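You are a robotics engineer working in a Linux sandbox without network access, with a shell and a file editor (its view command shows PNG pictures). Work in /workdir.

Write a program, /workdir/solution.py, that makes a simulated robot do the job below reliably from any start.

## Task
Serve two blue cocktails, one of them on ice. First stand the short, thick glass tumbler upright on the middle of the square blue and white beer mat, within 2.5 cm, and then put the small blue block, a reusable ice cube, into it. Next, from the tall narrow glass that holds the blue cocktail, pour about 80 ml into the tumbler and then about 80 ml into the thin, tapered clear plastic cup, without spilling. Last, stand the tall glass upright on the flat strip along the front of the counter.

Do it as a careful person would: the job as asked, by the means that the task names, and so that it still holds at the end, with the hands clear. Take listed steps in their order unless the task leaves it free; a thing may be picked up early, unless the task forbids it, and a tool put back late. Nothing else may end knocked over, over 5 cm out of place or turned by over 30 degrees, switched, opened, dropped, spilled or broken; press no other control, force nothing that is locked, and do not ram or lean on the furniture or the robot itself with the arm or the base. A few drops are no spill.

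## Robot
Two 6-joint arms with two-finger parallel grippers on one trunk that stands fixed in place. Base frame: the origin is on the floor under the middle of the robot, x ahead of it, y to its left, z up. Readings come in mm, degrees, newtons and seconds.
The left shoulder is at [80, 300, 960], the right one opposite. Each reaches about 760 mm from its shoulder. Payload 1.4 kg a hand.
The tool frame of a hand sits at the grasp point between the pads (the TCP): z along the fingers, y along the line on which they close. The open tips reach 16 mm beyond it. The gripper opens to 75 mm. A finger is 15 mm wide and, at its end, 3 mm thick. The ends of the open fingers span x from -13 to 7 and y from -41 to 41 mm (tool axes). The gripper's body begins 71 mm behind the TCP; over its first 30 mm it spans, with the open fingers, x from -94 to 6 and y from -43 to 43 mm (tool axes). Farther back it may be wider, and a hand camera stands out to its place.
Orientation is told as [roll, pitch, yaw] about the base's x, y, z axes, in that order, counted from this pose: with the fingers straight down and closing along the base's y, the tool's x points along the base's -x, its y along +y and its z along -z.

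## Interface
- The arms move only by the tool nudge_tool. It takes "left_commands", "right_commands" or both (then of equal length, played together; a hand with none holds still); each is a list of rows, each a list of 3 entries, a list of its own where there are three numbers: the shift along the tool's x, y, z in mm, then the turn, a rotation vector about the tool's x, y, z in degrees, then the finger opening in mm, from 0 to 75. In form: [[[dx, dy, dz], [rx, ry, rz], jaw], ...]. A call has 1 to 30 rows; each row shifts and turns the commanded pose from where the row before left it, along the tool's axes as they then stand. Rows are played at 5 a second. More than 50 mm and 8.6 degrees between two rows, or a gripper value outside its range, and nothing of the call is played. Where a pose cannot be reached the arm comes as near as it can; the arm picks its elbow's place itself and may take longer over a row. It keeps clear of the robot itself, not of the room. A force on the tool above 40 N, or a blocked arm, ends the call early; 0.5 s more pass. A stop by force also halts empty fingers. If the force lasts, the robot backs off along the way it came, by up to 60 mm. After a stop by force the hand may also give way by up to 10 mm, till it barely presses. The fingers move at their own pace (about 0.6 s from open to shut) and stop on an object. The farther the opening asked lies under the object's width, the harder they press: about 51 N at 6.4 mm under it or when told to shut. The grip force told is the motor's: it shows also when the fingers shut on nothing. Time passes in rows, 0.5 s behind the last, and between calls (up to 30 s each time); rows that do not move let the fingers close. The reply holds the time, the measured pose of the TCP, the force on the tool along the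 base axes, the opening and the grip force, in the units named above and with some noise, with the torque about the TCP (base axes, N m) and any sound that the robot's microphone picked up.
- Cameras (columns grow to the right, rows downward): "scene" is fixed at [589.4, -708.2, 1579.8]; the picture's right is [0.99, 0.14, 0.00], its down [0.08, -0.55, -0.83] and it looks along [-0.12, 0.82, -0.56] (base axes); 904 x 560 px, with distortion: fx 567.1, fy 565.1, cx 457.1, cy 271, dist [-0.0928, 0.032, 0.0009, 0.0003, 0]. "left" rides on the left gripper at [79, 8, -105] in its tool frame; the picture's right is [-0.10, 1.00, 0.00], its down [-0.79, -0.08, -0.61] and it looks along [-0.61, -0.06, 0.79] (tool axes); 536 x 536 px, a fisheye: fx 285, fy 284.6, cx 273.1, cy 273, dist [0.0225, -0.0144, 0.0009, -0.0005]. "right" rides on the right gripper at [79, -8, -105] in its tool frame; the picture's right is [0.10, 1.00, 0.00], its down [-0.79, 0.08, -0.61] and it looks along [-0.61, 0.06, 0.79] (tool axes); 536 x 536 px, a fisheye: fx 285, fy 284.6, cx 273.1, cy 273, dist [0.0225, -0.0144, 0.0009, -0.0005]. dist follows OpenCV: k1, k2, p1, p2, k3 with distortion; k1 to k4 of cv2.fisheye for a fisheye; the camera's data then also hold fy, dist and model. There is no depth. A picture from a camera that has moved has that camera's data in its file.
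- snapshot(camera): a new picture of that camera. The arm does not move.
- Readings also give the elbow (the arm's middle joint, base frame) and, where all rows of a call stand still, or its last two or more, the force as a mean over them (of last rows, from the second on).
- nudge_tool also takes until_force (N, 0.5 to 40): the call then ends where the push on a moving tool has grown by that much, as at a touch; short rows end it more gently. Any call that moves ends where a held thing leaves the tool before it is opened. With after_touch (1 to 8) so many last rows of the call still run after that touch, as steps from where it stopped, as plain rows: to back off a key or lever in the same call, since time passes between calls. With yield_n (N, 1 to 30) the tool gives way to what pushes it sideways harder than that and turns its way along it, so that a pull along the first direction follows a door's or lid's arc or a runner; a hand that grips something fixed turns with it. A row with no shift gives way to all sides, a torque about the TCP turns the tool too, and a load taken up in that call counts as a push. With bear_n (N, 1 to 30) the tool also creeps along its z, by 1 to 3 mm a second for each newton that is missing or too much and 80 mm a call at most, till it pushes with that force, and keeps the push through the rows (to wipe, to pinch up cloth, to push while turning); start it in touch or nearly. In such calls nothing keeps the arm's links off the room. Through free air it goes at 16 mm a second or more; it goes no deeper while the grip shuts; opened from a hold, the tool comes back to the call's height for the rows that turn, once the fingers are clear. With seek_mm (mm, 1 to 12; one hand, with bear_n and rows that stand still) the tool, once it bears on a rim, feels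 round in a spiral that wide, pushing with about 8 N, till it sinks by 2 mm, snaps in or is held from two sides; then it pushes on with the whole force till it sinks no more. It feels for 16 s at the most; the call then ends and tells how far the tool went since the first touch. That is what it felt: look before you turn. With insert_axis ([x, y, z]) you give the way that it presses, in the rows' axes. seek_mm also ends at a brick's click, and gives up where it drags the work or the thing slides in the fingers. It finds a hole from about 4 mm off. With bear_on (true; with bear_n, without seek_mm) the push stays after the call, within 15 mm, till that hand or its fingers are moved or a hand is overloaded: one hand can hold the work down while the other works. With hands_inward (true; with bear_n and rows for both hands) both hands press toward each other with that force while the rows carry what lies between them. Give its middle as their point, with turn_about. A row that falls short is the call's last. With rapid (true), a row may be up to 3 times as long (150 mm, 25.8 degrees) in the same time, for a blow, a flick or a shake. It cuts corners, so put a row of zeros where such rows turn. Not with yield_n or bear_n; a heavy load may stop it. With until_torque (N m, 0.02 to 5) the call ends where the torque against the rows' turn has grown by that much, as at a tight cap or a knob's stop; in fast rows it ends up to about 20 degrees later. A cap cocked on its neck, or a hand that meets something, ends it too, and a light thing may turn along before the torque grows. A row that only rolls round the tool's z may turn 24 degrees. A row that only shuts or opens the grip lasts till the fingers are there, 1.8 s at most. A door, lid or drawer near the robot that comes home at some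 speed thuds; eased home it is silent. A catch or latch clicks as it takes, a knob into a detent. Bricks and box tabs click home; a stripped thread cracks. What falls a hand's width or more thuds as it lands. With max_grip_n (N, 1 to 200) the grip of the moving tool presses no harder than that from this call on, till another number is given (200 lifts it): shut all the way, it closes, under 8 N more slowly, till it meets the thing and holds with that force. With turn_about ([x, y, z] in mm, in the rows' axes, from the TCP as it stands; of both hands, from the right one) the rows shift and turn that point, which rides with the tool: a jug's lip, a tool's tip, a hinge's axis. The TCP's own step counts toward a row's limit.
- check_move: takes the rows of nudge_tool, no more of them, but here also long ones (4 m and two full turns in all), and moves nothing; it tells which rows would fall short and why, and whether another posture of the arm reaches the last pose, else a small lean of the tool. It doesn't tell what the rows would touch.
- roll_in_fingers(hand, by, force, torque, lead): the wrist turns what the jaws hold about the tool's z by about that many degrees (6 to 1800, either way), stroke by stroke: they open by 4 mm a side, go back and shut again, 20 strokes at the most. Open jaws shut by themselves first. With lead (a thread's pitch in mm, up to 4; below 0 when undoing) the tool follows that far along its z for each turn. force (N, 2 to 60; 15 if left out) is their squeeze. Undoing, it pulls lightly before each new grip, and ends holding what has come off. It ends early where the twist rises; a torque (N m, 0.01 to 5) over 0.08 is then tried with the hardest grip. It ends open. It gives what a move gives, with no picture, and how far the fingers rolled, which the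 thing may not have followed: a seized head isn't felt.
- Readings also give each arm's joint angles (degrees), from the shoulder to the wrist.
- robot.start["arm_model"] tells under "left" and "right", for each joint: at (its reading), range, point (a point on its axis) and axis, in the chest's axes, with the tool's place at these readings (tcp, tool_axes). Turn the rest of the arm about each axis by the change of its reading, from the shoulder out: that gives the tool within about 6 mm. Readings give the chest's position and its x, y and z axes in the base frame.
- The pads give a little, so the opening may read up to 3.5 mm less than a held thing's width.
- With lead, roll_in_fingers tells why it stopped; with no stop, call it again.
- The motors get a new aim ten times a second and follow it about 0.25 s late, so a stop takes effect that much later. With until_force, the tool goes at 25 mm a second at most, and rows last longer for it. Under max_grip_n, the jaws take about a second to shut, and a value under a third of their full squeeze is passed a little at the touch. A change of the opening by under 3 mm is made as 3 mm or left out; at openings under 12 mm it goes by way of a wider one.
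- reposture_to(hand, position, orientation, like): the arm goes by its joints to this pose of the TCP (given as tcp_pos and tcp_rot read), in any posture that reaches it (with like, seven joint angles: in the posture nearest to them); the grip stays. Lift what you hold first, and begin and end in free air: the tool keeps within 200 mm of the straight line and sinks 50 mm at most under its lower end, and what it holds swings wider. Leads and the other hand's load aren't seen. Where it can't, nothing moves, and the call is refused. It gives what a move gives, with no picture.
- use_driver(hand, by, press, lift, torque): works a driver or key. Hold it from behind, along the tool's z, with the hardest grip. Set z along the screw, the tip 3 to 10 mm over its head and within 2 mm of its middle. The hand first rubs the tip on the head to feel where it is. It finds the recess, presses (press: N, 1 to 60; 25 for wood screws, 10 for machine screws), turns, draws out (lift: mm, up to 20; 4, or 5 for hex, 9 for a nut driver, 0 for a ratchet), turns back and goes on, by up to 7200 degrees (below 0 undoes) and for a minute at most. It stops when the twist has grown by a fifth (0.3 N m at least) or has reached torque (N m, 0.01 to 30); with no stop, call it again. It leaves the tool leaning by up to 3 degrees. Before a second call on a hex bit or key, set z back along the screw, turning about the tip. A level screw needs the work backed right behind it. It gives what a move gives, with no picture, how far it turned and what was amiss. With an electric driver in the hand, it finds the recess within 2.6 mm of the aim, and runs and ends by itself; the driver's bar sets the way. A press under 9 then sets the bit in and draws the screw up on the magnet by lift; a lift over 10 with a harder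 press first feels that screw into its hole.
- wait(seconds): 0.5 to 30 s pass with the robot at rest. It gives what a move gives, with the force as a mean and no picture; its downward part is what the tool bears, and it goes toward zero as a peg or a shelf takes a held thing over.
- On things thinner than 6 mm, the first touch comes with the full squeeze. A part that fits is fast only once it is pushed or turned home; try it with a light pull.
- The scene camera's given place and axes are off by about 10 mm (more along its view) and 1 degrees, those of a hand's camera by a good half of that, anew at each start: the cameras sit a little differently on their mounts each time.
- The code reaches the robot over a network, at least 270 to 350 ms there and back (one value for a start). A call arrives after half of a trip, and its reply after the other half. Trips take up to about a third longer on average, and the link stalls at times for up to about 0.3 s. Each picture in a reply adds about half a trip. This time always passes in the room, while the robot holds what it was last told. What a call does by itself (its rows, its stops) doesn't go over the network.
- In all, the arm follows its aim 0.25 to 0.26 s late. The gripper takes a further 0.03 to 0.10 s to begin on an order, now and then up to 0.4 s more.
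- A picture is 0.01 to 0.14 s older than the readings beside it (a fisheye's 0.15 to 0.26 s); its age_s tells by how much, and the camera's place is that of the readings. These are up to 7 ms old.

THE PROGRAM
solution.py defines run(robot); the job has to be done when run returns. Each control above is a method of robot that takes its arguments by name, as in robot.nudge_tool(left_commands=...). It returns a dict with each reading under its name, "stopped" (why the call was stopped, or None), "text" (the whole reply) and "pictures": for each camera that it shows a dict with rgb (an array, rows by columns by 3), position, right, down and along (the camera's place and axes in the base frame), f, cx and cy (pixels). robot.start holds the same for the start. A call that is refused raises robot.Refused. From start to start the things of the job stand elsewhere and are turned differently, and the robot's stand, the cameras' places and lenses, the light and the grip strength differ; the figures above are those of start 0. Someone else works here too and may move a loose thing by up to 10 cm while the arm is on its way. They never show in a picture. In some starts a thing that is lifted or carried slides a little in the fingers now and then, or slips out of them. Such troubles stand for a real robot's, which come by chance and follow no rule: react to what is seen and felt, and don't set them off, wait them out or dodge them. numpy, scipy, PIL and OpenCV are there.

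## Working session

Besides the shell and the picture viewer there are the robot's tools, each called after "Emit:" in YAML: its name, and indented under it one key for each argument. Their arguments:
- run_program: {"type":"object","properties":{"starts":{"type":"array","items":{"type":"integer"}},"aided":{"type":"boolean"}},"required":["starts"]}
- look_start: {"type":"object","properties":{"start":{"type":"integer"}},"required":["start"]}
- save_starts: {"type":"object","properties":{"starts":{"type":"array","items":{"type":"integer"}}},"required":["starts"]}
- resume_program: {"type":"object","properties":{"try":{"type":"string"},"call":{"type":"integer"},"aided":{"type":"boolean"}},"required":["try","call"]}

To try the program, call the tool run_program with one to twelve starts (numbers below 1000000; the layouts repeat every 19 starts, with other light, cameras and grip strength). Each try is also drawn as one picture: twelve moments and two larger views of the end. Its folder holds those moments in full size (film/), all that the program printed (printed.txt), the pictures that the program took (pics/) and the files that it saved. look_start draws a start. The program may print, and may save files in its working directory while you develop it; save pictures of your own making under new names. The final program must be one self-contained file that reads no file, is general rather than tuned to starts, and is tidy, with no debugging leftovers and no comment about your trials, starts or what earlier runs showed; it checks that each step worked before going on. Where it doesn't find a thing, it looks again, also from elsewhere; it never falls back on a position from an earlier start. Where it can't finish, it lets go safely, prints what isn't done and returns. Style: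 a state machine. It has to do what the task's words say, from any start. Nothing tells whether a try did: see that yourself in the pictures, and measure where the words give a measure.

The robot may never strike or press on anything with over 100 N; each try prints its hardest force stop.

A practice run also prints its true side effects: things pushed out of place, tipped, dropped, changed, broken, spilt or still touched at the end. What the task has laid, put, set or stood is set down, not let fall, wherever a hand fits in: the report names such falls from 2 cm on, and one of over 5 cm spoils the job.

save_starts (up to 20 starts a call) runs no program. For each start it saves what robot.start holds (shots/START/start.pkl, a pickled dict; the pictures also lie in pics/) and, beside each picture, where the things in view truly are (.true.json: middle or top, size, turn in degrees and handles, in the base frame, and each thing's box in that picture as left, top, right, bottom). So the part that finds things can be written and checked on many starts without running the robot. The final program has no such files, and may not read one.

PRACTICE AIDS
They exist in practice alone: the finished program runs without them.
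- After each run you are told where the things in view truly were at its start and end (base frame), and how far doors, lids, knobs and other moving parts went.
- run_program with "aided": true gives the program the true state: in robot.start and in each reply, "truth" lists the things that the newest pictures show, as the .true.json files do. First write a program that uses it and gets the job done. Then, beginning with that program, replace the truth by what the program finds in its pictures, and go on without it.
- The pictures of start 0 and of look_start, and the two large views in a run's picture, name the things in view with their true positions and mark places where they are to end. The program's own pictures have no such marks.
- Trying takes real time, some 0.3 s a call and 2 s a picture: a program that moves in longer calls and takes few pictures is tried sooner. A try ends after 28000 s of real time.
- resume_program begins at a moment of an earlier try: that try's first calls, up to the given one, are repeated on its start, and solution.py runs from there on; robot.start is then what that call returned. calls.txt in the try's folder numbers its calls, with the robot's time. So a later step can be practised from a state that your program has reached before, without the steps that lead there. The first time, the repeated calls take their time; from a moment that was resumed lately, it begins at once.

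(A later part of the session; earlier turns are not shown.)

View /tmp/a.png

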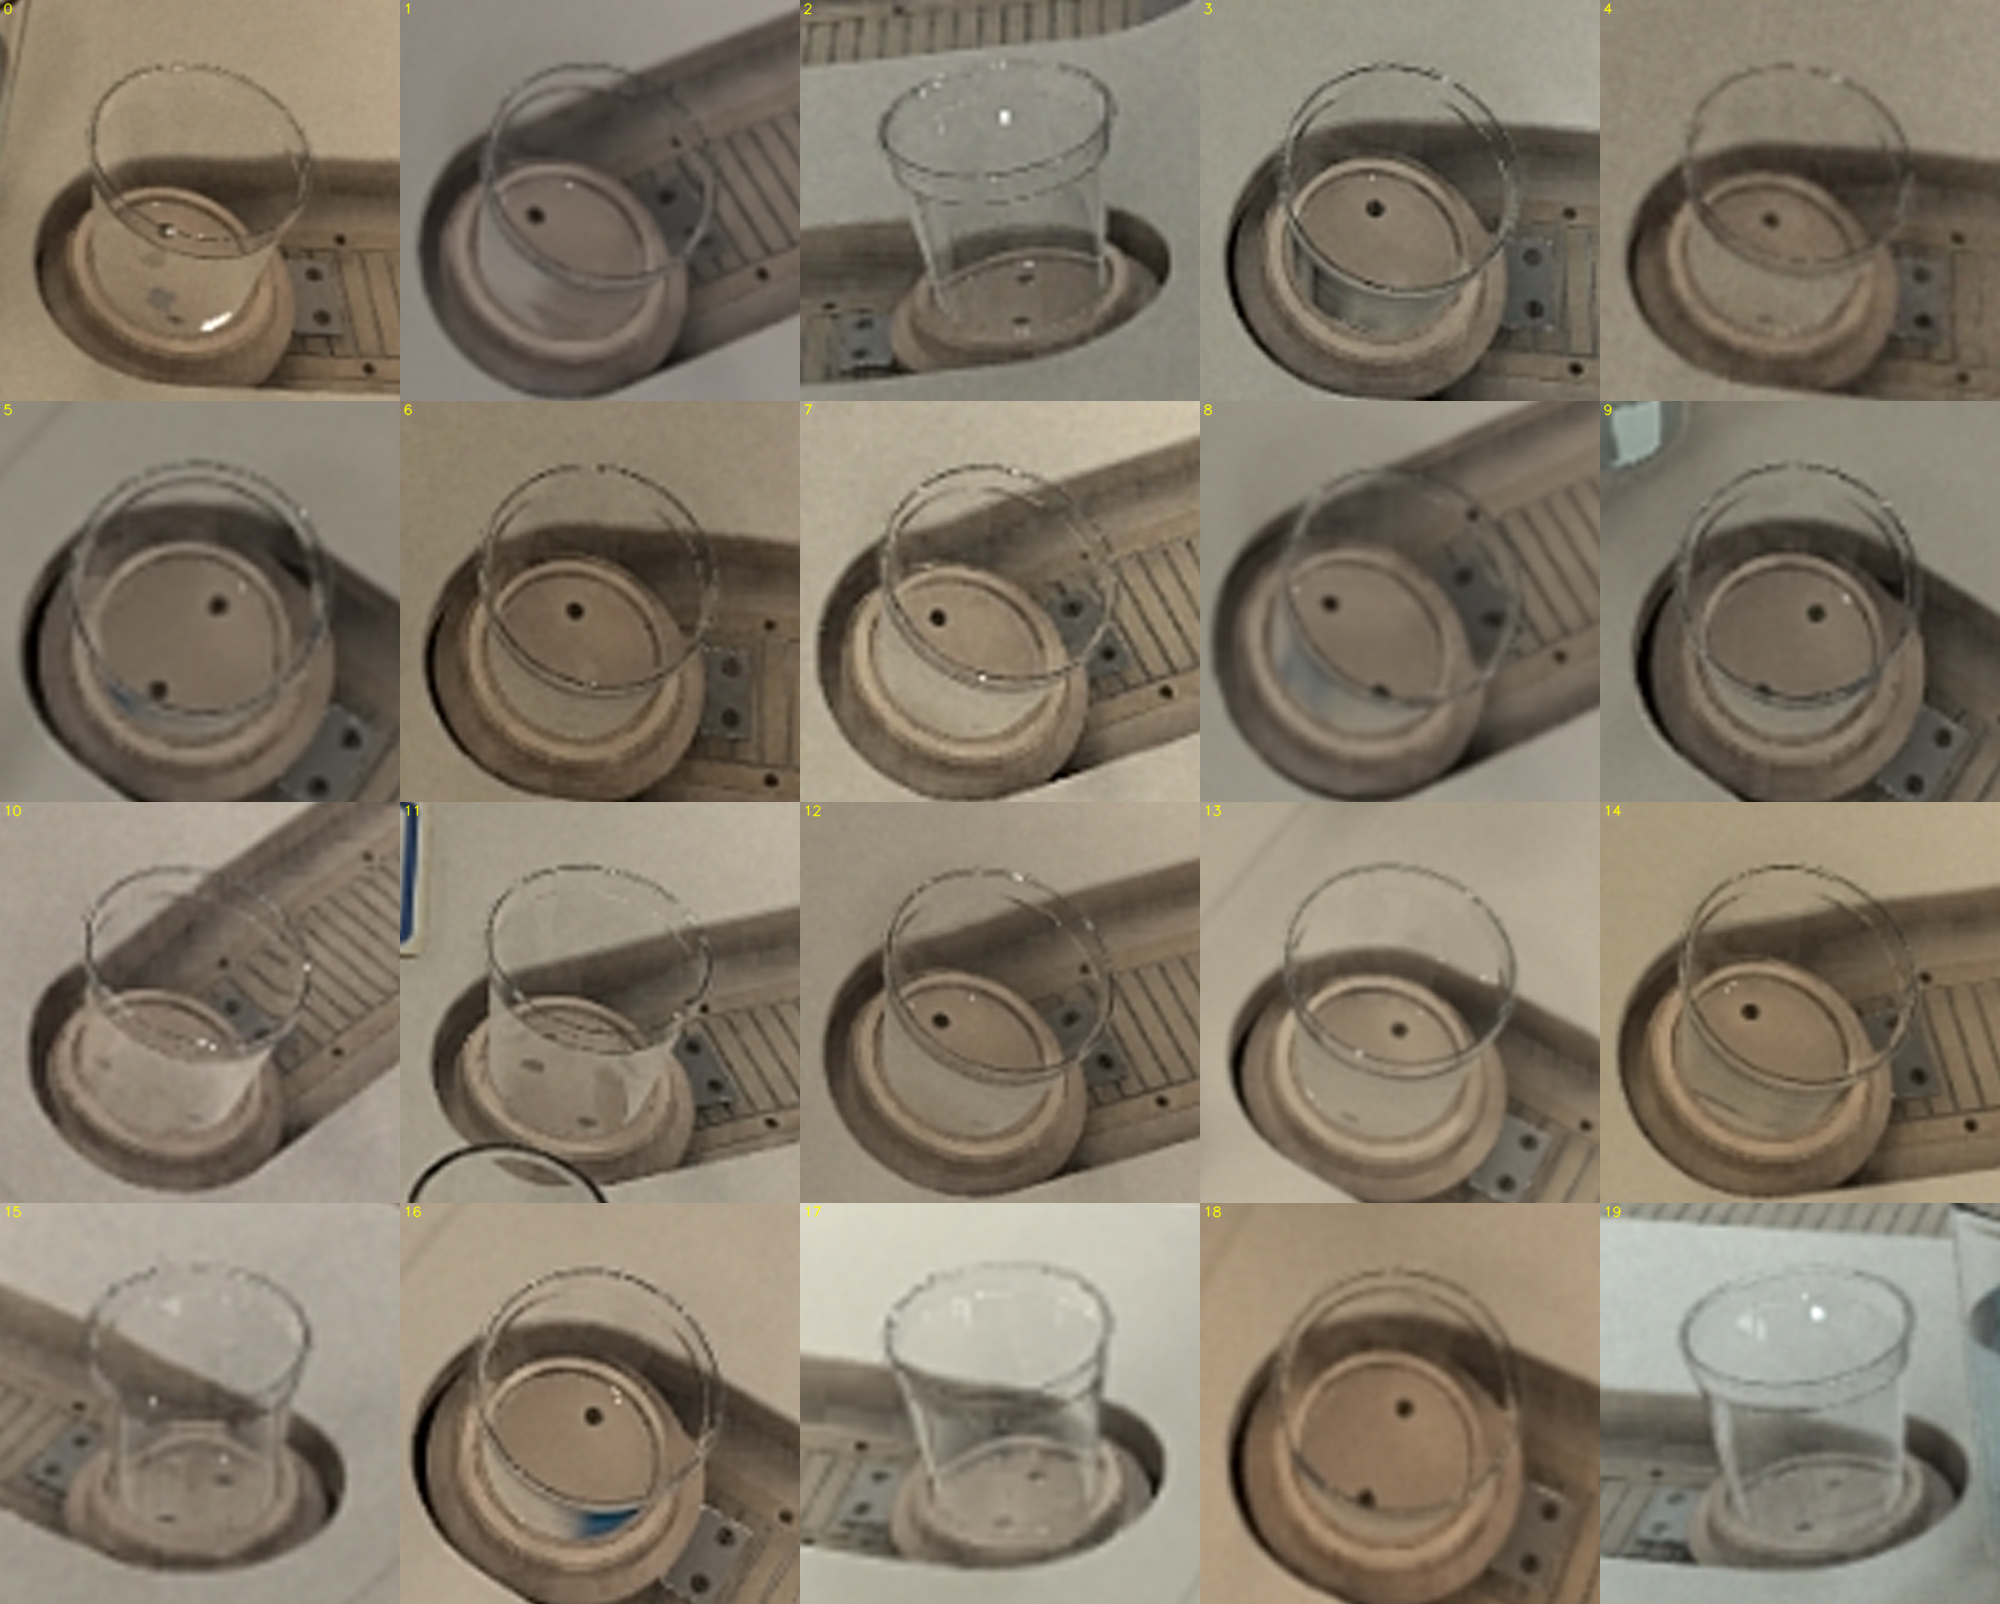

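```bash
cd /workdir; python3 - <<'E'
p='/workdir/src/c_shapes.py'; s=open(p).read()
a=s.index('def solve(')
s=s[:a]+'''def solve(residuals, start, weights, spread, centre, scale):
    """Robust least squares; each unknown is also drawn to `centre`. Returns the unknowns and their covariance."""
    x = np.array(start, float)
    for _ in range(4):
        r = residuals(x)
        slope = np.stack([(residuals(x + 0.01 * e) - r) / 0.01 for e in np.eye(len(x))], 1)
        w = weights / (1 + (r / scale) ** 2) ** 2 / scale ** 2
        covariance = np.linalg.inv(slope.T @ (slope * w[:, None]) + np.diag(spread ** -2.0))
        x -= covariance @ (slope.T @ (w * r) + (x - centre) * spread ** -2.0)
    return x, covariance


class Sighting(NamedTuple):
    place: np.ndarray        # x, y, z of the foot, yaw
    tilt: np.ndarray         # seeming tilt about x and y
    covariance: np.ndarray   # of x, y, z and the tilt
    score: float             # share of the visible outline that was found


def fit(view, shape, place, reaches):
    """Fits a shape's outline to a picture. It may seem raised and tilted, as from a camera whose pose is off."""
    x = np.r_[place, 0.0, 0.0]
    centre, spread = x.copy(), np.array([50, 50, 20, shape.yaw_play, view.tilt_play, view.tilt_play], float)
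    hub = shape.height * UP

    def frame(x):
        return turn([x[4], x[5], 0]) @ turn([0, 0, x[3]])

    def pixels_for(local, x):
        return view.project((local - hub) @ frame(x).T + hub + x[:3])

    for reach in reaches:
        local, tangents = shape.outline((view.position - x[:3] - hub) @ frame(x) + hub)
        pixels = pixels_for(local, x)
        normals = across(pixels_for(local + 0.1 * tangents, x) - pixels)
        offsets, weights = trace(view, shape, pixels, normals, reach, shape.flank(view, x))
        targets = pixels + offsets[:, None] * normals

        def residuals(x):
            return dot(pixels_for(local, x) - targets, normals)

        x, covariance = solve(residuals, x, weights, spread, centre, 0.5 + 0.3 * reach)
    visible = max(np.sum(view.sees(pixels)), 0.7 * len(pixels))
    score = np.sum(weights * (np.abs(residuals(x)) < 1.0)) / visible
    return Sighting(x[:4], x[4:], np.delete(np.delete(covariance, 3, 0), 3, 1), float(score))


def line_maps(view, shape, flank, slack, window):
    """How clearly a line runs through each pixel of a window, for twelve directions."""
    (left, top), (right, bottom) = window
    image = view.channels[shape.channel][top:bottom, left:right]
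    maps = []

    def shifted(picture, by):
        return cv2.warpAffine(picture, np.float32([[1, 0, by[0]], [0, 1, by[1]]]), picture.shape[::-1],
                              borderMode=cv2.BORDER_REPLICATE)

    for normal in heading(np.arange(12) * 15.0)[:, :2]:
        along = 1.3 * np.array([normal[1], -normal[0]])
        smooth = (image + shifted(image, along) + shifted(image, -along)) / 3
        ridge = shape.clearness(shifted(smooth, -flank * normal), smooth, shifted(smooth, flank * normal))
        maps.append(np.max([shifted(ridge, k * normal) for k in np.linspace(-slack, slack, 2 * int(slack) + 3)], 0))
    return np.stack(maps) * view.usable[top:bottom, left:right]


def line_scores(view, shape, places, slack):
    """How much of a shape that is drawn in lines shows at each of many places."""
    local, tangents = (part[::2].astype(np.float32) for part in shape.outline(None))
    forward, left = (heading(places[:, 3:] + k).astype(np.float32) for k in (0, 90))
    pixels = view.project(places[:, None, :3].astype(np.float32) + local[:, :1] * forward + local[:, 1:2] * left
                          + local[:, 2:] * UP.astype(np.float32))
    along = np.roll(pixels, -1, 1) - np.roll(pixels, 1, 1)
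    direction = np.rint(np.degrees(np.arctan2(along[..., 0], -along[..., 1])) / 15).astype(int) % 12
    index = np.clip(np.rint(pixels).astype(int), 0, view.size - 1)
    window = np.maximum(index.min((0, 1)) - 8, 0), np.minimum(index.max((0, 1)) + 8, view.size)
    maps = line_maps(view, shape, shape.flank(view, np.median(places, 0)), slack, window)
    index -= window[0]
    return maps[direction, index[..., 1], index[..., 0]].mean(1)


def grid(xs, ys, zs, yaws=(0.0,)):
    return np.stack(np.meshgrid(xs, ys, zs, yaws, indexing="ij"), -1).reshape(-1, 4).astype(float)


def find(view, shape, region, lifts=(0.0,)):
    """Sightings of a shape within a region ((x, y) to (x, y)), the best first."""
    places = shape.candidates(view, np.array(region, float), COUNTER + shape.foot + np.array(lifts))
    return sorted((fit(view, shape, place, shape.reaches(view, place)) for place in places), key=lambda s: -s.score)
'''
a=s.index('class Shape:'); b=s.index('class Vessel(')
s=s[:a]+'''class Shape:
    """A thing standing on the counter. Its place is (x, y, z of its foot, yaw)."""

    channel = "dark"
    line_width = 0.0      # width of the line that is traced; 0 for a step edge
    contrast = 0.1        # a response of this size counts as clearly seen
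    radius = height = foot = 0.0
    yaws, yaw_play = (0.0,), 0.001
    slack = 2.0           # pixels by which a searched place may miss the line

    def outline(self, eye):
        """Points and tangents of the outline, in the thing's own axes, seen from `eye`."""
        raise NotImplementedError

    def flank(self, view, place):
        """Pixels from the middle of the traced line to its clear background."""
        return 0.5 * self.line_width / view.pixel_size(place[:3] + self.height * UP) + 1.6 if self.line_width else 1.0

    def response(self, before, here, after):
        return here - (before + after) / 2 if self.line_width else before - after

    def clearness(self, before, here, after):
        strength = here - np.maximum(before, after) if self.line_width else before - after
        return np.clip(strength / self.contrast, 0, 1)

    def reaches(self, view, place):
        """How far to look for the outline in each round of a fit, in pixels."""
        return (8, 5, 3, 2, 1.5) if view.fisheye else (3, 2, 1.5)

    def scores(self, view, places):
        return line_scores(view, self, places, self.slack)

    def candidates(self, view, region, heights, count=5):
        """The most promising and mutually distinct places in a region."""
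        step = 1.6 * self.slack * view.pixel_size(at_height(region.mean(0), heights[0] + self.height))
        places = grid(*(np.arange(low, high, step) for low, high in region.T), heights, self.yaws)
        places = places[view.sees(view.project(places[:, :3] + self.height * UP))]
        if not len(places):
            return []
        scores, best = self.scores(view, places), []
        for _ in range(count):
            best.append(places[np.argmax(scores)])
            scores[np.linalg.norm(places[:, :3] - best[-1][:3], axis=1) < 9] = -1
        return best


'''+s[b:]
s=s.replace('''    yaw_play = 0.001

    def __init__(self, radius''','''    def __init__(self, radius''')
s=s.replace('''    radius, height, foot, frame = 66.0, 2.0, 0.0, 39.3
''','''    radius, height, frame = 66.0, 2.0, 39.3
    yaws, yaw_play, slack = np.arange(8) * 11.25, 30.0, 3.5
''')
s=s.replace('''    radius, height, foot, half, rounding = 32.0, 45.0, 0.0, 22.5, 2.3
''','''    radius, height, half, rounding = 32.0, 45.0, 22.5, 2.3
    yaw_play = 30.0
''')
s=s.replace('''        return np.concatenate(points), np.concatenate(tangents)

''','''        return np.concatenate(points), np.concatenate(tangents)

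    def candidates(self, view, region, heights, count=3):
        """Places under the blue patches that are nearest in size to the cube, each at several yaws."""
        blue = cv2.morphologyEx((view.channels["blue"] > 0.17) * view.usable, cv2.MORPH_OPEN, np.ones((7, 7)))
        _, _, stats, middles = cv2.connectedComponentsWithStats(blue)
        patches = []
        for area, ray in zip(stats[1:, 4], view.rays(middles[1:])):
            middle = view.position + ray * (heights.mean() + self.half - view.position[2]) / ray[2]
            misfit = abs(np.log(area * view.pixel_size(middle) ** 2 / 3000))
            if ray[2] < 0 and misfit < 1.2 and np.all((region[0] < middle[:2]) & (middle[:2] < region[1])):
                patches.append((misfit, *middle))
        return [np.array([x, y, z - self.half, yaw]) for _, x, y, z in sorted(patches)[:count] for yaw in (0, 30, 60)]

    def reaches(self, view, place):
        return (14, 8, 4, 2, 1.5) if view.fisheye else (5, 3, 2, 1.5)

''')
a=s.index('def line_reach('); b=s.index('def solve(')
s=s[:a]+'''def trace(view, shape, pixels, normals, reach, flank):
    """For each outline point: the offset along its normal to the best line or edge, and how clear that is."""
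    side = int(round(2 * flank))
    steps = np.arange(-int(2 * reach) - 2 * side - 1, int(2 * reach) + 2 * side + 2) / 2
    path = pixels[:, None] + steps[None, :, None] * normals[:, None]
    profile = sum(sample(view.channels[shape.channel], path + k * across(normals)[:, None]) for k in (-1, 0, 1)) / 3
    triple, steps = (profile[:, :-2 * side], profile[:, side:-side], profile[:, 2 * side:]), steps[side:-side]
    response, clearness = shape.response(*triple), shape.clearness(*triple)
    merit = response * (0.3 + clearness) * (1 - 0.3 * (steps / (reach + 1)) ** 2)
    best = np.arange(len(pixels)), side + np.argmax(merit[:, side:-side], 1)
    near = np.abs(steps - steps[best[1], None]) <= side / 2 + 0.5
    mass = near * (np.maximum(response - 0.4 * response[best][:, None], 0) + 1e-9)
    return mass @ steps / mass.sum(1), clearness[best] * view.sees(pixels)


'''+s[b:]
s=s.replace('''class Mat(Shape):''','''class Cup(Vessel):
    """The plastic cup. Its thin rim shows dark or bright, and it may stand in the bright collar of a carrier."""

    slack = 0.8

    def __init__(self):
        super().__init__(radius=41.0, height=75.0, ring=41.0, line_width=1.2, contrast=0.05, foot=-5.0)
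        self.collar = Vessel(radius=34.0, height=4.0, ring=33.5, line_width=4.0, contrast=0.05)
        self.collar.channel = "bright"

    def response(self, before, here, after):
        return np.abs(here - (before + after) / 2)

    def clearness(self, before, here, after):
        strength = np.maximum(here - np.maximum(before, after), 0.7 * (np.minimum(before, after) - here))
        return np.clip(strength / self.contrast, 0, 1)

    def scores(self, view, places):
        return line_scores(view, self, places, self.slack) + 0.5 * line_scores(view, self.collar, places, 1.5)


class Mat(Shape):''')
s=s.replace('''CUP = Vessel(radius=41.0, height=75.0, ring=41.0, line_width=1.2, contrast=0.04, foot=-5.0)
MAT, CUBE = Mat(), Cube()''','''CUP, MAT, CUBE = Cup(), Mat(), Cube()''')
open(p,'w').write(s)
p='/workdir/src/a_head.py'; s=open(p).read()
s=s.replace("import itertools\n","import itertools\nfrom typing import NamedTuple\n")
open(p,'w').write(s)
p='/workdir/src/b_view.py'; s=open(p).read()
s=s.replace('''            "shade":''','''            "bright": np.log(smooth.mean(2) + 12),
            "shade":''')
s=s.replace('''        self.rgb =''','''        self.tilt_play = 4.0 if self.fisheye else 0.5
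        self.rgb =''')
s=s.replace('''        return self.lens((points - self.position) @ self.axes)''','''        return self.lens((points - self.position.astype(points.dtype)) @ self.axes.astype(points.dtype))''')
s=s.replace('''        k = self.dist
''','''        k = self.dist.tolist()
''').replace("return np.stack([a, b], -1) * self.focal + self.middle","return np.stack([a, b], -1) * self.focal.astype(a.dtype) + self.middle.astype(a.dtype)")
open(p,'w').write(s)
p='/workdir/src/d_fingers.py'; s=open(p).read()
s=s.replace('trace(view, "shade", pixels, normals, reach, 0, 0.25)','trace(view, Silhouette(), pixels, normals, reach, 1.0)').replace("x = solve(","x, _ = solve(")
s=s.replace('''def both_fingers(''','''class Silhouette(Shape):
    channel, contrast = "shade", 0.25


def both_fingers(''')
open(p,'w').write(s)
E
cat >> dev/util.py <<'E'
def drawn(m,shape,v,place,tilt=(0,0)):
    fr=m.turn([tilt[0],tilt[1],0])@m.turn([0,0,place[3]]); hub=shape.height*m.UP
    loc,tan=shape.outline((v.position-place[:3]-hub)@fr+hub); W=(loc-hub)@fr.T+hub+place[:3]
    px=v.project(W); return W,px,m.across(v.project(W+.1*tan@fr.T)-px)
E
sed -i 's/s.drawn(v,p)/drawn(m,s,v,p)/; s/m.trace(v,s.channel,px,n,reach,m.line_reach(v,s,p) if s.line_width else 0,s.contrast)/m.trace(v,s,px,n,reach,s.flank(v,p))/; s/np.zeros(6),.5+.3\*reach)$/np.zeros(6),.5+.3*reach)[0]/' dev/truepose.py
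cat > dev/tscene.py <<'E'
import sys; sys.path.insert(0,'dev')
from truepose import *
m=module()
REG=((320,-650),(830,650))
for s in shots()[:45]:
    d,T=shot(s); v=m.View(d['pictures']['scene']); out='%3d'%s
    for n in ('tumbler','glass','mat','cube'):
        t0=time.time(); F=m.find(v,m.SHAPES[n],REG); dt=time.time()-t0; tp=tplace(T[NM[n]])
        good=[f for f in F if np.hypot(*(f.place-tp)[:2])<55]; bad=[f for f in F if np.hypot(*(f.place-tp)[:2])>=55]
        out+=' | %s %.2f/%.2f'%(n[:3],good[0].score if good else 0,bad[0].score if bad else 0)
        if good: e=good[0].place-tp; out+=' %3.0f %3.0f %3.0f'%tuple(e[:3])+(' %3.0f'%((e[3]+45)%90-45) if n in('mat','cube') else '')
        out+=' %.1fs'%dt
    print(out)
E
python3 dev/tscene.py
```

```text
  0 | tum 0.72/0.41  11   1  -0 0.2s | gla 0.99/0.73   5   3  -3 0.2s | mat 0.98/0.00   5  10  -8  -1 0.3s | cub 0.96/0.00   8  -0   1  -1 0.0s
  1 | tum 1.00/0.34 -16  -6 -16 0.2s | gla 1.00/1.00 -14  -1 -20 0.3s | mat 1.00/0.00 -15   1 -26  -1 0.3s | cub 0.88/0.00 -16  -2 -19   1 0.0s
  2 | tum 0.95/0.84  10 -10   1 0.3s | gla 0.84/0.95  14 -17  -0 0.3s | mat 0.95/0.00  12 -18  -2   1 0.4s | cub 1.00/0.00   9 -22  -4   1 0.0s
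  3 | tum 1.00/1.00   4  -6  24 0.2s | gla 1.00/0.38   1  -2  16 0.2s | mat 1.00/0.00   3   3  13  -0 0.3s | cub 0.65/0.00   1   6  10   1 0.0s
  4 | tum 0.97/0.40  -5   4  -6 0.2s | gla 0.94/0.97  -1   5 -12 0.2s | mat 1.00/0.00  -2   8 -14   0 0.3s | cub 0.97/0.00  -2   4  -7   1 0.0s
  5 | tum 1.00/0.54   5  16  12 0.2s | gla 0.95/0.52   5  17  -2 0.3s | mat 1.00/0.00   3  20  -0  -0 0.3s | cub 1.00/0.00   8  15  14   1 0.0s
  6 | tum 0.95/0.56   9  -8 -31 0.2s | gla 1.00/0.95  10  -5 -28 0.2s | mat 1.00/0.00  10  -4 -33   0 0.2s | cub 0.98/0.00  12 -16 -19   1 0.0s
  7 | tum 1.00/0.46   7  -1  12 0.2s | gla 1.00/0.38   7   2   7 0.2s | mat 1.00/0.00   8   5   4   0 0.3s | cub 1.00/0.00   7   2   9   0 0.0s
  8 | tum 0.99/0.47  -2   2   2 0.2s | gla 0.99/0.47  -2   9 -15 0.2s | mat 0.97/0.00   0  14 -16  -0 0.3s | cub 0.91/0.00  -0  14 -11  -2 0.0s
  9 | tum 0.99/0.51  -2  -1   2 0.2s | gla 1.00/0.99  -3   2  -3 0.3s | mat 1.00/0.00  -6   4  -7   0 0.3s | cub 1.00/0.00  -3   1   0  -0 0.0s
 10 | tum 0.75/0.46   1   1 -10 0.2s | gla 0.94/0.59   5   4 -13 0.2s | mat 0.73/0.00   7   8 -16   0 0.2s | cub 1.00/0.00   2  -5  -7  -0 0.0s
 11 | tum 0.95/0.35 -16   9 -19 0.2s | gla 1.00/0.93 -10   9 -16 0.2s | mat 1.00/0.00 -13  15 -26  -0 0.3s | cub 0.89/0.00 -14   9 -17   1 0.0s
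 12 | tum 0.98/0.42  23   5  10 0.2s | gla 1.00/0.95  18   3  10 0.2s | mat 0.98/0.00  24   5   9   0 0.3s | cub 0.94/0.00  24   4  11  -0 0.0s
 13 | tum 1.00/0.57  16  -6   1 0.3s | gla 1.00/1.00  13  -3  -4 0.4s | mat 1.00/0.00  11   1  -6  -1 0.4s | cub 1.00/0.00  14   0  -3  -0 0.0s
 14 | tum 1.00/0.52   1  14  -6 0.2s | gla 0.93/1.00   4  15 -12 0.3s | mat 1.00/0.00   3  22 -18   0 0.3s | cub 0.98/0.00   2  16  -9  -0 0.0s
 15 | tum 0.99/0.56   6  -3  19 0.2s | gla 1.00/0.38   9  -4  18 0.3s | mat 1.00/0.00  15 -11  11   1 0.3s | cub 1.00/0.00  13 -10  10   0 0.0s
 16 | tum 1.00/0.52  -4  -1  31 0.3s | gla 0.98/0.46   2   1  21 0.3s | mat 1.00/0.00  -3   1  21   1 0.3s | cub 1.00/0.00  -5   0  27   1 0.0s
 17 | tum 1.00/0.56   7  14  11 0.2s | gla 0.92/0.44  13   8   3 0.2s | mat 1.00/0.00  15   2  -4   1 0.3s | cub 1.00/0.00  10  12   8   0 0.0s
 18 | tum 0.99/0.99   7  -1  15 0.2s | gla 0.99/0.47   6   3   7 0.2s | mat 0.95/0.00   6   7   5   0 0.3s | cub 0.99/0.00   7   2  10   0 0.0s
 19 | tum 0.66/0.43   9  16 -13 0.3s | gla 0.66/0.67   5  36  -6 0.3s | mat 1.00/0.00  16   9 -24  -0 0.4s | cub 1.00/0.00  13  14 -18  -0 0.0s
 20 | tum 1.00/1.00  -2 -14  24 0.2s | gla 1.00/0.40  -1 -13  18 0.2s | mat 1.00/0.00  -2  -7  14  -0 0.3s | cub 0.99/0.00  -2 -10  18   1 0.0s
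 21 | tum 1.00/0.62  -2  -7   3 0.3s | gla 1.00/0.48  -1  -4  -2 0.3s | mat 1.00/0.00  -0   0  -8  -0 0.4s | cub 1.00/0.00  -1  -3  -0   0 0.0s
 22 | tum 0.89/0.40  -7   7  -8 0.2s | gla 0.76/0.49  -3   4  -9 0.2s | mat 0.82/0.00  -8   7  -8   0 0.3s | cub 1.00/0.00  -9  12  -0   1 0.0s
 23 | tum 0.94/0.43  -0 -12   1 0.2s | gla 1.00/0.93   5 -11   2 0.2s | mat 1.00/0.00   0  -9  -3   0 0.3s | cub 1.00/0.00   2 -13   3   0 0.0s
 24 | tum 1.00/0.49  -5   3  13 0.2s | gla 0.98/0.43  -3   6  -2 0.2s | mat 0.96/0.00  -5   7   6  -0 0.2s | cub 0.99/0.00  -6   8   6   0 0.0s
 25 | tum 1.00/0.47  -1  18  12 0.2s | gla 1.00/0.44 -10  23  -7 0.2s | mat 1.00/0.00  -7  26  -4  -1 0.3s | cub 1.00/0.00  -3  24   5  -1 0.0s
 26 | tum 0.98/0.44   9 -13  15 0.2s | gla 1.00/0.44   7 -10  11 0.3s | mat 1.00/0.00  12  -6   5   0 0.3s | cub 1.00/0.00  12  -6   7  -0 0.0s
 27 | tum 0.96/0.51 -11  -5   4 0.2s | gla 0.98/0.46 -12  -1  -5 0.2s | mat 0.91/0.00 -15   2  -7   0 0.2s | cub 0.99/0.00 -13  -2   1   0 0.0s
 28 | tum 1.00/0.40  -4   1   7 0.3s | gla 0.99/0.37  -1   4   1 0.3s | mat 1.00/0.00   1   6  -4   0 0.4s | cub 1.00/0.00  -1   5  -0  -1 0.0s
 29 | tum 1.00/0.63 -11  19   9 0.4s | gla 0.87/0.43  -9  20  14 0.3s | mat 1.00/0.00 -14  17   3   0 0.4s | cub 0.97/0.00 -14  18   9   0 0.0s
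 30 | tum 0.99/0.38 -17  -8  -2 0.2s | gla 1.00/0.99 -15  -3 -10 0.2s | mat 1.00/0.00 -15   1 -14  -1 0.2s | cub 0.88/0.00 -17  -1 -10   0 0.0s
 31 | tum 0.96/0.56  19  -4 -23 0.2s | gla 0.99/0.96  15  -0 -25 0.2s | mat 1.00/0.00  18  -0 -27   0 0.2s | cub 1.00/0.00  21  -6 -17  -0 0.0s
 32 | tum 0.83/0.53   4  -8  10 0.2s | gla 1.00/0.47   3  -6   5 0.3s | mat 1.00/0.00   8  -0  -1  -1 0.3s | cub 1.00/0.00   7  -6   9  -1 0.0s
 33 | tum 1.00/0.97  -8 -17  21 0.2s | gla 0.94/0.39  -6 -13  13 0.2s | mat 1.00/0.00  -4 -11  10  -0 0.3s | cub 0.98/0.00  -7 -16  21  -0 0.0s
 34 | tum 0.99/0.97 -33  -3   5 0.2s | gla 1.00/0.68 -35  -2   3 0.3s | mat 1.00/0.00 -33 -10  -5  -1 0.3s | cub 1.00/0.00 -34  -2   4  -1 0.0s
 35 | tum 0.93/0.29   9  -9  -5 0.2s | gla 1.00/0.93  11  -7  -8 0.3s | mat 1.00/0.00  13  -5 -14   1 0.3s | cub 0.88/0.00  11  -7  -7   1 0.0s
 36 | tum 0.94/0.48  15 -12  -8 0.2s | gla 1.00/0.94  10 -10 -10 0.2s | mat 0.85/0.00  11  -8 -12  -0 0.2s | cub 1.00/0.00  15 -13  -4  -1 0.0s
 37 | tum 0.77/0.91  -3 -10  -4 0.3s | gla 0.91/0.52  -6 -13  -8 0.3s | mat 1.00/0.00  -8 -16 -12  -0 0.4s | cub 0.92/0.00  -9 -16 -13   0 0.0s
 38 | tum 0.89/0.99   0 -11  10 0.2s | gla 0.99/0.89   3 -10   9 0.2s | mat 0.95/0.00   0  -8   4   0 0.3s | cub 1.00/0.00   3 -13  13   0 0.0s
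 49 | tum 0.99/0.46 -17 -25 -33 0.2s | gla 1.00/0.47 -14 -17 -32 0.2s | mat 1.00/0.00 -15 -17 -41  -0 0.2s | cub 0.93/0.00 -17 -28 -24   1 0.0s
 68 | tum 0.98/0.46   5   2  17 0.2s | gla 1.00/0.53   5   6   8 0.2s | mat 1.00/0.00   7  14   7  -0 0.2s | cub 1.00/0.00   6   9   9   0 0.0s
 87 | tum 0.98/0.51  13  -9  -8 0.2s | gla 1.00/0.42   9  -7  -9 0.2s | mat 0.99/0.00  10  -5 -15  -1 0.2s | cub 1.00/0.00  11  -9  -6  -1 0.0s
106 | tum 0.97/0.51   5   4  10 0.2s | gla 1.00/0.97   5   8   1 0.2s | mat 1.00/0.00   5  14   1   0 0.2s | cub 1.00/0.00   5   9   3   0 0.0s
125 | tum 0.00/0.76 0.3s | gla 0.70/0.43  -1   5  19 0.3s | mat 1.00/0.00  -7   4  14  -0 0.4s | cub 1.00/0.00  -8   3  17  -1 0.0s
144 | tum 0.85/1.00  -4  15   2 0.2s | gla 1.00/0.83   1  17   1 0.2s | mat 0.95/0.00  -1  24  -3   1 0.3s | cub 1.00/0.00  -0  16   1   0 0.0s
```

```bash
cd /workdir; python3 - <<'E'
p='/workdir/src/c_shapes.py'; s=open(p).read()
a=s.index('def find(')
s=s[:a]+'''def find(view, shape, region, lifts, leeway):
    """Sightings of an upright shape within a region ((x, y) to (x, y)), the best first.

    It is sought at the given `lifts` above its true height, and may turn out to seem `leeway` above or below it.
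    """
    level = COUNTER + shape.foot
    places = shape.candidates(view, np.array(region, float), level + np.array(lifts, float))
    sightings = [fit(view, shape, place, shape.reaches(view, place)) for place in places]
    return sorted((s for s in sightings if abs(s.place[2] - level) < leeway and np.hypot(*s.tilt) < 11),
                  key=lambda s: 0.15 * abs(s.place[2] - level) / leeway - s.score)
'''
s=s.replace("ring=38.6","ring=38.8")
open(p,'w').write(s)
E
cat > src/g_map.py <<'E'


# ---------------------------------------------------------------- where things stand

class SceneCamera:
    """The fixed camera. Its offsets are a shift and a turn in its own axes."""

    doubt = np.diag([8.0, 8.0, 16.0, 0.7, 0.7, 0.7]) ** 2
    noise = np.array([2.0, 2.0, 6.0, 30.0])   # beyond a fit's own: across, across and along the ray, and in tilt

    def __init__(self, robot):
        self.robot, self.offsets = robot, np.zeros(6)

    def look(self, picture=None):
        view = View(picture or self.robot.snapshot(camera="scene")["pictures"]["scene"])
        view.eye, view.stated = self, (view.position, view.axes)
        view.position, view.axes = self.camera(view, self.offsets)
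        return view

    def camera(self, view, offsets):
        position, axes = view.stated
        return position + axes @ offsets[:3], axes @ turn(offsets[3:])

    def correct(self, offsets):
        self.offsets = offsets


class Map:
    """A Kalman filter over the things' places and the six offsets of each camera or of the arm that bears it."""

    def __init__(self, eyes):
        self.eyes, self.places = eyes, {}
        self.covariance = block_diag(*(eye.doubt for eye in eyes), np.eye(2 * len(SHAPES)))

    def slot(self, name):
        return 6 * len(self.eyes) + 2 * list(SHAPES).index(name) + np.arange(2)

    def forget(self, name):
        self.places.pop(name, None)

    def put(self, name, place, doubt):
        """Notes a thing's new place, known to about `doubt`."""
        slot = self.slot(name)
        self.covariance[slot] = self.covariance[:, slot] = 0
        self.covariance[slot, slot] = doubt ** 2
        self.places[name] = np.array([place[0], place[1], COUNTER + SHAPES[name].foot, place[3]])

    def absorb(self, view, name, sighting):
        """Takes a sighting in, corrects the view's pose, and returns the thing's place as that view now shows it."""
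        eye, hub = view.eye, SHAPES[name].height * UP
        position, axes = view.position, view.axes
        own = np.r_[6 * self.eyes.index(eye) + np.arange(6), self.slot(name)]
        ray = unit(sighting.place[:3] + hub - position)
        noise = sighting.covariance + block_diag(
            eye.noise[0] ** 2 * np.eye(3) + eye.noise[2] ** 2 * np.outer(ray, ray), eye.noise[3] ** 2 * np.eye(2))

        def seeming(change):
            true_position, true_axes = eye.camera(view, eye.offsets + change[:6])
            skew = axes @ true_axes.T
            top = self.places[name][:3] + np.r_[change[6:], 0] + hub
            return np.r_[position + skew @ (top - true_position) - hub, turn_vector(skew)[:2]]

        for moved in (name not in self.places, True):
            if moved:
                self.put(name, sighting.place, 100.0)
            slope = np.zeros((5, len(self.covariance)))
            expected = seeming(np.zeros(8))
            slope[:, own] = np.stack([(seeming(0.01 * e) - expected) / 0.01 for e in np.eye(8)], 1)
            surprise = np.r_[sighting.place[:3], sighting.tilt] - expected
            spread = slope @ self.covariance @ slope.T + noise
            if surprise @ np.linalg.solve(spread, surprise) < 18:
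                gain = self.covariance @ slope.T @ np.linalg.inv(spread)
                self.apply(gain @ surprise)
                self.covariance -= gain @ spread @ gain.T
                break
        view.position, view.axes = eye.camera(view, eye.offsets)
        skew = view.axes @ axes.T
        foot = view.position + skew @ (sighting.place[:3] + hub - position) - hub
        self.places[name][3] = sighting.place[3] + turn_vector(skew)[2]
        return np.r_[foot, self.places[name][3]]

    def apply(self, change):
        for i, eye in enumerate(self.eyes):
            eye.correct(eye.offsets + change[6 * i:6 * i + 6])
        for name, place in self.places.items():
            place[:2] += change[self.slot(name)]
E
sed -i 's/^from scipy.spatial.transform import Rotation/from scipy.linalg import block_diag\nfrom scipy.spatial.transform import Rotation/' src/a_head.py
cat > dev/tcup.py <<'E'
import sys; sys.path.insert(0,'dev')
from truepose import *
m=module()
REG=((320,-650),(830,650))
for s in shots():
    d,T=shot(s); sc=m.SceneCamera(None); M=m.Map([sc]); v=sc.look(d['pictures']['scene']); out='%3d'%s
    for n,lw in (('mat',60),('cube',50),('glass',35),('tumbler',35)):
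        F=m.find(v,m.SHAPES[n],REG,[0],lw); tp=tplace(T[NM[n]])
        if F and F[0].score>.55:
            pl=M.absorb(v,n,F[0]); out+=' | %s %.2f %3.0f %3.0f %3.0f'%(n[:3],F[0].score,*(pl-tp)[:3])
            if n in('glass','tumbler'):
                px=drawn(m,m.SHAPES[n],v,pl)[1]; cv2.polylines(v.usable,[px.round().astype(np.int32)],True,0,5)
        else: out+=' | %s none            '%n[:3]
    t0=time.time(); C=m.CUP.candidates(v,np.array(REG,float),np.array([895.]),8); dt=time.time()-t0; tp=tplace(T['plastic cup'])
    scs=m.CUP.scores(v,np.array(C)); F=[m.fit(v,m.CUP,c,(2,1.5,1)) for c in C]
    good=[k for k,c in enumerate(C) if np.hypot(*(c-tp-np.r_[M.places['mat'][:2]-tplace(T['beer mat'])[:2],0,0])[:2])<22]; bad=[k for k in range(len(C)) if k not in good]
    out+=' || rank %s search %.2f/%.2f fit %.2f/%.2f'%(good[:1],scs[good[0]] if good else 0,scs[bad].max() if bad else 0,F[good[0]].score if good else 0,max([F[k].score for k in bad]+[0]))
    if good: out+=' %3.0f %3.0f %3.0f'%tuple((F[good[0]].place-tp)[:3])
    print(out,'%.1fs'%dt)
E
python3 dev/tcup.py
```

```text
  0 | mat 0.98   5   9  -2 | cub 0.96   8  -1   4 | gla 0.99   5   1  -0 | tum 0.72  11   4  -0 || rank [0] search 1.13/0.81 fit 0.68/0.40   6   6  -9 1.2s
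  1 | mat 1.00 -15  -2  -6 | cub 0.88 -16  -3  -1 | gla 1.00 -14  -4  -0 | tum 1.00 -15  -7   1 || rank [0] search 1.14/0.80 fit 0.66/0.54  -7   1 -22 1.2s
  2 | mat 0.95  12 -18  -0 | cub 1.00   9 -21  -1 | gla 0.84  14 -16   2 | tum 0.95  10 -13  -0 || rank [0] search 1.11/0.79 fit 0.78/0.54  17 -26  -7 1.6s
  3 | mat 1.00   2   4   3 | cub 0.65   1   6   1 | gla 1.00   0   3   4 | tum 1.00   3  -1   5 || rank [0] search 1.15/0.88 fit 0.61/0.61   1   5 -11 1.0s
  4 | mat 1.00  -2   7  -3 | cub 0.97  -2   5   1 | gla 0.94  -1   2  -2 | tum 0.97  -5   5   1 || rank [0] search 1.12/0.87 fit 0.61/0.58   0  13 -11 1.0s
  5 | mat 1.00   3  20  -0 | cub 1.00   7  14   8 | gla 0.95   6  14  -4 | tum 1.00   5  14   2 || rank [0] search 0.94/0.88 fit 0.52/0.59  11   1   5 1.0s
  6 | mat 1.00  13  -7  -8 | cub 0.98  14 -16   1 | gla 1.00  12 -11  -3 | tum 0.95  11  -5  -5 || rank [0] search 1.25/0.86 fit 0.76/0.62  15  -2 -14 1.0s
  7 | mat 1.00   8   5   1 | cub 1.00   8   1   4 | gla 1.00   8   2   1 | tum 1.00   8   3   1 || rank [0] search 1.13/0.87 fit 0.63/0.63  12   5  -6 1.0s
  8 | mat 0.97   1  14  -4 | cub 0.91   0  17  -1 | gla 0.99  -2   8  -2 | tum 0.99  -1   2   7 || rank [0] search 1.05/0.83 fit 0.52/0.60   1   5  -9 1.1s
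  9 | mat 1.00  -6   4  -2 | cub 1.00  -3   1   2 | gla 1.00  -3   1  -0 | tum 0.99  -3   1   1 || rank [0] search 1.07/0.89 fit 0.62/0.67  -4   3  -7 1.2s
 10 | mat 0.73   6   7  -4 | cub 1.00   3  -3   1 | gla 0.93   4   3  -3 | tum 0.75   3   5  -2 || rank [0] search 0.97/0.86 fit 0.56/0.52  15  10  -9 0.9s
 11 | mat 1.00 -12  15  -5 | cub 0.90 -13  10  -0 | gla 1.00 -10   8   1 | tum 0.95 -15  13  -1 || rank [0] search 1.19/0.90 fit 0.68/0.62  -3  27 -20 1.3s
 12 | mat 0.98  24   6   2 | cub 0.94  24   4   2 | gla 1.00  18   5   1 | tum 0.98  23  11  -2 || rank [0] search 1.15/0.78 fit 0.67/0.63  27  11  -5 1.2s
 13 | mat 1.00  11   1  -1 | cub 1.00  14  -0   1 | gla 1.00  13  -4   0 | tum 1.00  14  -4   1 || rank [0] search 1.26/0.73 fit 0.77/0.58  15  -9   7 1.6s
 14 | mat 1.00   3  21  -4 | cub 0.98   2  16   2 | gla 0.93   4  12   0 | tum 1.00   1  14   2 || rank [0] search 1.17/0.84 fit 0.65/0.66   7  24 -17 1.5s
 15 | mat 1.00  14 -10   3 | cub 1.00  11  -8   3 | gla 1.00   9  -3   6 | tum 0.99   8  -4   2 || rank [0] search 0.96/0.86 fit 0.72/0.51  10  -3   9 1.3s
 16 | mat 1.00  -4   3   5 | cub 1.00  -6  -0   6 | gla 0.98  -1   3   1 | tum 1.00  -8   2   3 || rank [0] search 1.16/0.92 fit 0.66/0.64  -6  11 -16 1.4s
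 17 | mat 1.00  15   2  -1 | cub 1.00  10  11   5 | gla 0.92  12   8   0 | tum 1.00   9   8   3 || rank [0] search 0.92/0.86 fit 0.68/0.58  19  -2  -8 1.0s
 18 | mat 0.95   5   7   1 | cub 0.99   7   3   3 | gla 0.99   6   4   1 | tum 0.99   6   1   4 || rank [0] search 1.00/0.86 fit 0.50/0.65   6   4  -8 1.1s
 19 | mat 1.00  16  10  -4 | cub 1.00  14  15  -0 | gla 0.65   4  40   9 | tum 0.66   9  20  -1 || rank [0] search 1.00/0.83 fit 0.75/0.46  19  11 -10 1.8s
 20 | mat 1.00  -2  -6   3 | cub 0.99  -1  -9   5 | gla 1.00  -1  -9   2 | tum 1.00  -2  -9   3 || rank [0] search 1.13/0.83 fit 0.71/0.57   1  -1 -14 1.3s
 21 | mat 1.00  -0  -1  -2 | cub 1.00  -0  -4   3 | gla 1.00  -1  -5   1 | tum 1.00  -0  -5   2 || rank [0] search 1.20/0.78 fit 0.67/0.60   5   0 -16 1.6s
 22 | mat 0.82  -7   6  -2 | cub 1.00  -8  10   2 | gla 0.76  -2   3  -4 | tum 0.89  -3   3  -5 || rank [5] search 0.76/0.80 fit 0.62/0.43  -2   4  -6 1.2s
 23 | mat 1.00   1  -9  -1 | cub 1.00   2 -13   3 | gla 1.00   4 -11   1 | tum 0.94  -1  -7  -1 || rank [0] search 1.19/0.86 fit 0.75/0.56   2  -2  -8 1.0s
 24 | mat 0.96  -5   8   1 | cub 0.99  -6   8   2 | gla 0.98  -1   4  -4 | tum 1.00  -4   2   4 || rank [0] search 1.01/0.75 fit 0.75/0.58  -3   3  -2 0.9s
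 25 | mat 1.00  -6  26  -1 | cub 1.00  -2  23   4 | gla 1.00  -9  20  -5 | tum 1.00  -3  15   6 || rank [0] search 1.05/0.88 fit 0.48/0.53  -1  13  14 1.1s
 26 | mat 1.00  12  -5   1 | cub 1.00  12  -7   2 | gla 1.00   8  -6   4 | tum 0.98  10  -7   2 || rank [0] search 1.08/0.81 fit 0.51/0.61   6 -11   8 1.1s
 27 | mat 0.91 -14   2  -2 | cub 0.99 -13  -2   3 | gla 0.98 -10  -3  -2 | tum 0.96 -12  -4   2 || rank [2] search 0.85/1.05 fit 0.34/0.66   1  -4  13 0.8s
 28 | mat 1.00   1   6  -1 | cub 1.00  -0   5   1 | gla 0.99  -2   4   2 | tum 1.00  -2   3   3 || rank [0] search 1.15/0.87 fit 0.76/0.59   3   4  -6 1.7s
 29 | mat 1.00 -14  16   1 | cub 0.97 -13  16   4 | gla 0.87  -8  21   5 | tum 1.00 -10  19  -2 || rank [0] search 1.08/0.82 fit 0.66/0.62 -10   5 -21 1.7s
 30 | mat 1.00 -15   1  -3 | cub 0.88 -16   0  -1 | gla 1.00 -15  -4   0 | tum 0.99 -16  -7   4 || rank [0] search 1.14/0.85 fit 0.58/0.62 -10   2 -13 1.0s
 31 | mat 1.00  20  -3  -7 | cub 1.00  22  -6  -0 | gla 0.99  17  -5  -4 | tum 0.96  20  -2  -3 || rank [0] search 1.06/0.85 fit 0.57/0.67  21  -1 -19 0.8s
 32 | mat 1.00   8  -0  -0 | cub 1.00   7  -7   5 | gla 1.00   3  -7   2 | tum 0.83   6  -7   1 || rank [0] search 0.98/0.94 fit 0.56/0.57  -2 -13   8 1.2s
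 33 | mat 1.00  -4 -10   2 | cub 0.98  -5 -18   7 | gla 0.94  -4 -14   0 | tum 1.00  -4 -16   2 || rank [2] search 0.85/0.91 fit 0.32/0.57 -12 -19  12 1.2s
 34 | mat 1.00 -33 -10  -1 | cub 1.00 -33  -3   4 | gla 1.00 -34  -3   2 | tum 0.99 -30  -6   1 || rank [0] search 1.03/0.91 fit 0.72/0.62 -36 -22  -9 1.5s
 35 | mat 1.00  12  -7  -3 | cub 0.88  11  -8   1 | gla 1.00   9  -9   1 | tum 0.93   9  -9   1 || rank [0] search 1.24/0.83 fit 0.70/0.62  18  -2 -14 1.5s
 36 | mat 0.85  11 -10  -3 | cub 1.00  15 -14   2 | gla 1.00  11 -13  -2 | tum 0.94  15 -10  -2 || rank [0] search 1.01/0.85 fit 0.52/0.62  13 -26  29 0.8s
 37 | mat 1.00  -7 -15  -2 | cub 0.92  -9 -17  -2 | gla 0.90  -5 -11   3 | tum 0.78  -5 -11   2 || rank [0] search 0.96/0.74 fit 0.70/0.53  -7 -21  -3 2.0s
 38 | mat 0.95   0  -8   1 | cub 1.00   3 -14   5 | gla 0.99   2 -10   1 | tum 0.89  -2  -7  -1 || rank [0] search 1.04/0.79 fit 0.73/0.61   3  -8  -1 1.1s
 49 | mat 1.00 -12 -12 -11 | cub 0.93 -14 -16  -3 | gla 1.00 -12 -15  -4 | tum 0.99 -14 -14  -3 || rank [0] search 0.87/0.88 fit 0.52/0.51 -14 -17   2 0.8s
 68 | mat 1.00   6  14   1 | cub 1.00   6   9   2 | gla 1.00   5   8   1 | tum 0.98   5   6   3 || rank [0] search 1.19/0.84 fit 0.73/0.56  10  19 -10 1.2s
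 87 | mat 0.99  11  -3  -4 | cub 1.00  11  -6   1 | gla 1.00   9  -6  -0 | tum 0.98  13  -3  -1 || rank [0] search 1.09/0.87 fit 0.56/0.65  10  -4  -4 1.0s
106 | mat 1.00   4  14   0 | cub 1.00   6  10   1 | gla 1.00   5   8  -0 | tum 0.97   4   7   3 || rank [0] search 1.20/0.82 fit 0.59/0.62   8  -2  14 1.1s
125 | mat 1.00  -9   3   2 | cub 1.00  -8   3   2 | gla 0.71  -3   8   3 | tum 0.74 237 -309  -2 || rank [] search 0.00/0.87 fit 0.00/0.76 2.2s
144 | mat 0.95  -1  24  -1 | cub 1.00   0  17   1 | gla 1.00   1  18   1 | tum 0.85  -4  20   0 || rank [0] search 1.17/0.82 fit 0.60/0.49  -0  25  -1 1.3s
163 | mat 0.99  31   0  -5 | cub 1.00  34 -10   0 | gla 1.00  29  -7   0 | tum 0.82  32 -11   0 || rank [0] search 1.17/0.88 fit 0.62/0.54  29   3  -7 1.4s
182 | mat 1.00   8  11   0 | cub 1.00   9  11   3 | gla 1.00   5   7  -2 | tum 0.84  16   4   6 || rank [0] search 1.01/0.85 fit 0.64/0.63   8   4  -4 1.3s
201 | mat 1.00   2  17  -3 | cub 0.99   1  16  -0 | gla 1.00   1  12  -3 | tum 0.99   3   9   4 || rank [0] search 1.07/0.77 fit 0.66/0.55   3  14  -7 1.1s
220 | mat 1.00 -38  -3   2 | cub 0.99 -36 -10   4 | gla 1.00 -27  -8   1 | tum 0.97 -42 -13   4 || rank [0] search 1.04/0.79 fit 0.62/0.67 -31  -0 -10 1.0s
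239 | mat 1.00   5  -8  -3 | cub 0.89   3  -9   0 | gla 1.00   2 -11   2 | tum 0.98   3  -9   1 || rank [0] search 1.13/0.81 fit 0.70/0.62  10  -0 -15 1.0s
258 | mat 1.00 -17  23  -1 | cub 1.00 -19  17   6 | gla 1.00 -17  15   0 | tum 1.00 -17  13   6 || rank [0] search 1.06/0.89 fit 0.56/0.57  -6  29 -28 0.9s
277 | mat 0.94  17  -2  -7 | cub 1.00  14  -5  -2 | gla 0.98   9  -8  -0 | tum 0.93  16  -3  -2 || rank [0] search 1.11/0.84 fit 0.58/0.65  17  -3  -6 1.3s
296 | mat 1.00   5   6   1 | cub 1.00   3  -1   7 | gla 1.00   5   6   4 | tum 1.00   0   8  -2 || rank [0] search 1.16/0.87 fit 0.62/0.50   3   7   5 1.3s
315 | mat 1.00 -13   6  -5 | cub 1.00 -11  -1   2 | gla 1.00  -8   2   0 | tum 1.00 -14   2  -1 || rank [0] search 1.15/0.86 fit 0.71/0.63  -9  12 -13 1.0s
334 | mat 1.00  -4  -3  -4 | cub 1.00  -3 -10  -0 | gla 1.00  -0  -9  -0 | tum 0.91  -7  -9   0 || rank [0] search 1.24/0.82 fit 0.64/0.51  -2  -8   1 1.3s
353 | mat 1.00  -6   5  -2 | cub 1.00  -7   1   2 | gla 1.00  -5   1   0 | tum 1.00  -9  -2   3 || rank [0] search 1.20/0.87 fit 0.53/0.61  -5   1  -4 1.3s
372 | mat 1.00   7  -4   1 | cub 1.00  10  -4   2 | gla 0.87  10  -3   2 | tum 0.76 252 -321   1 || rank [7] search 0.64/0.91 fit 0.34/0.89  16  -5   0 2.2s
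```

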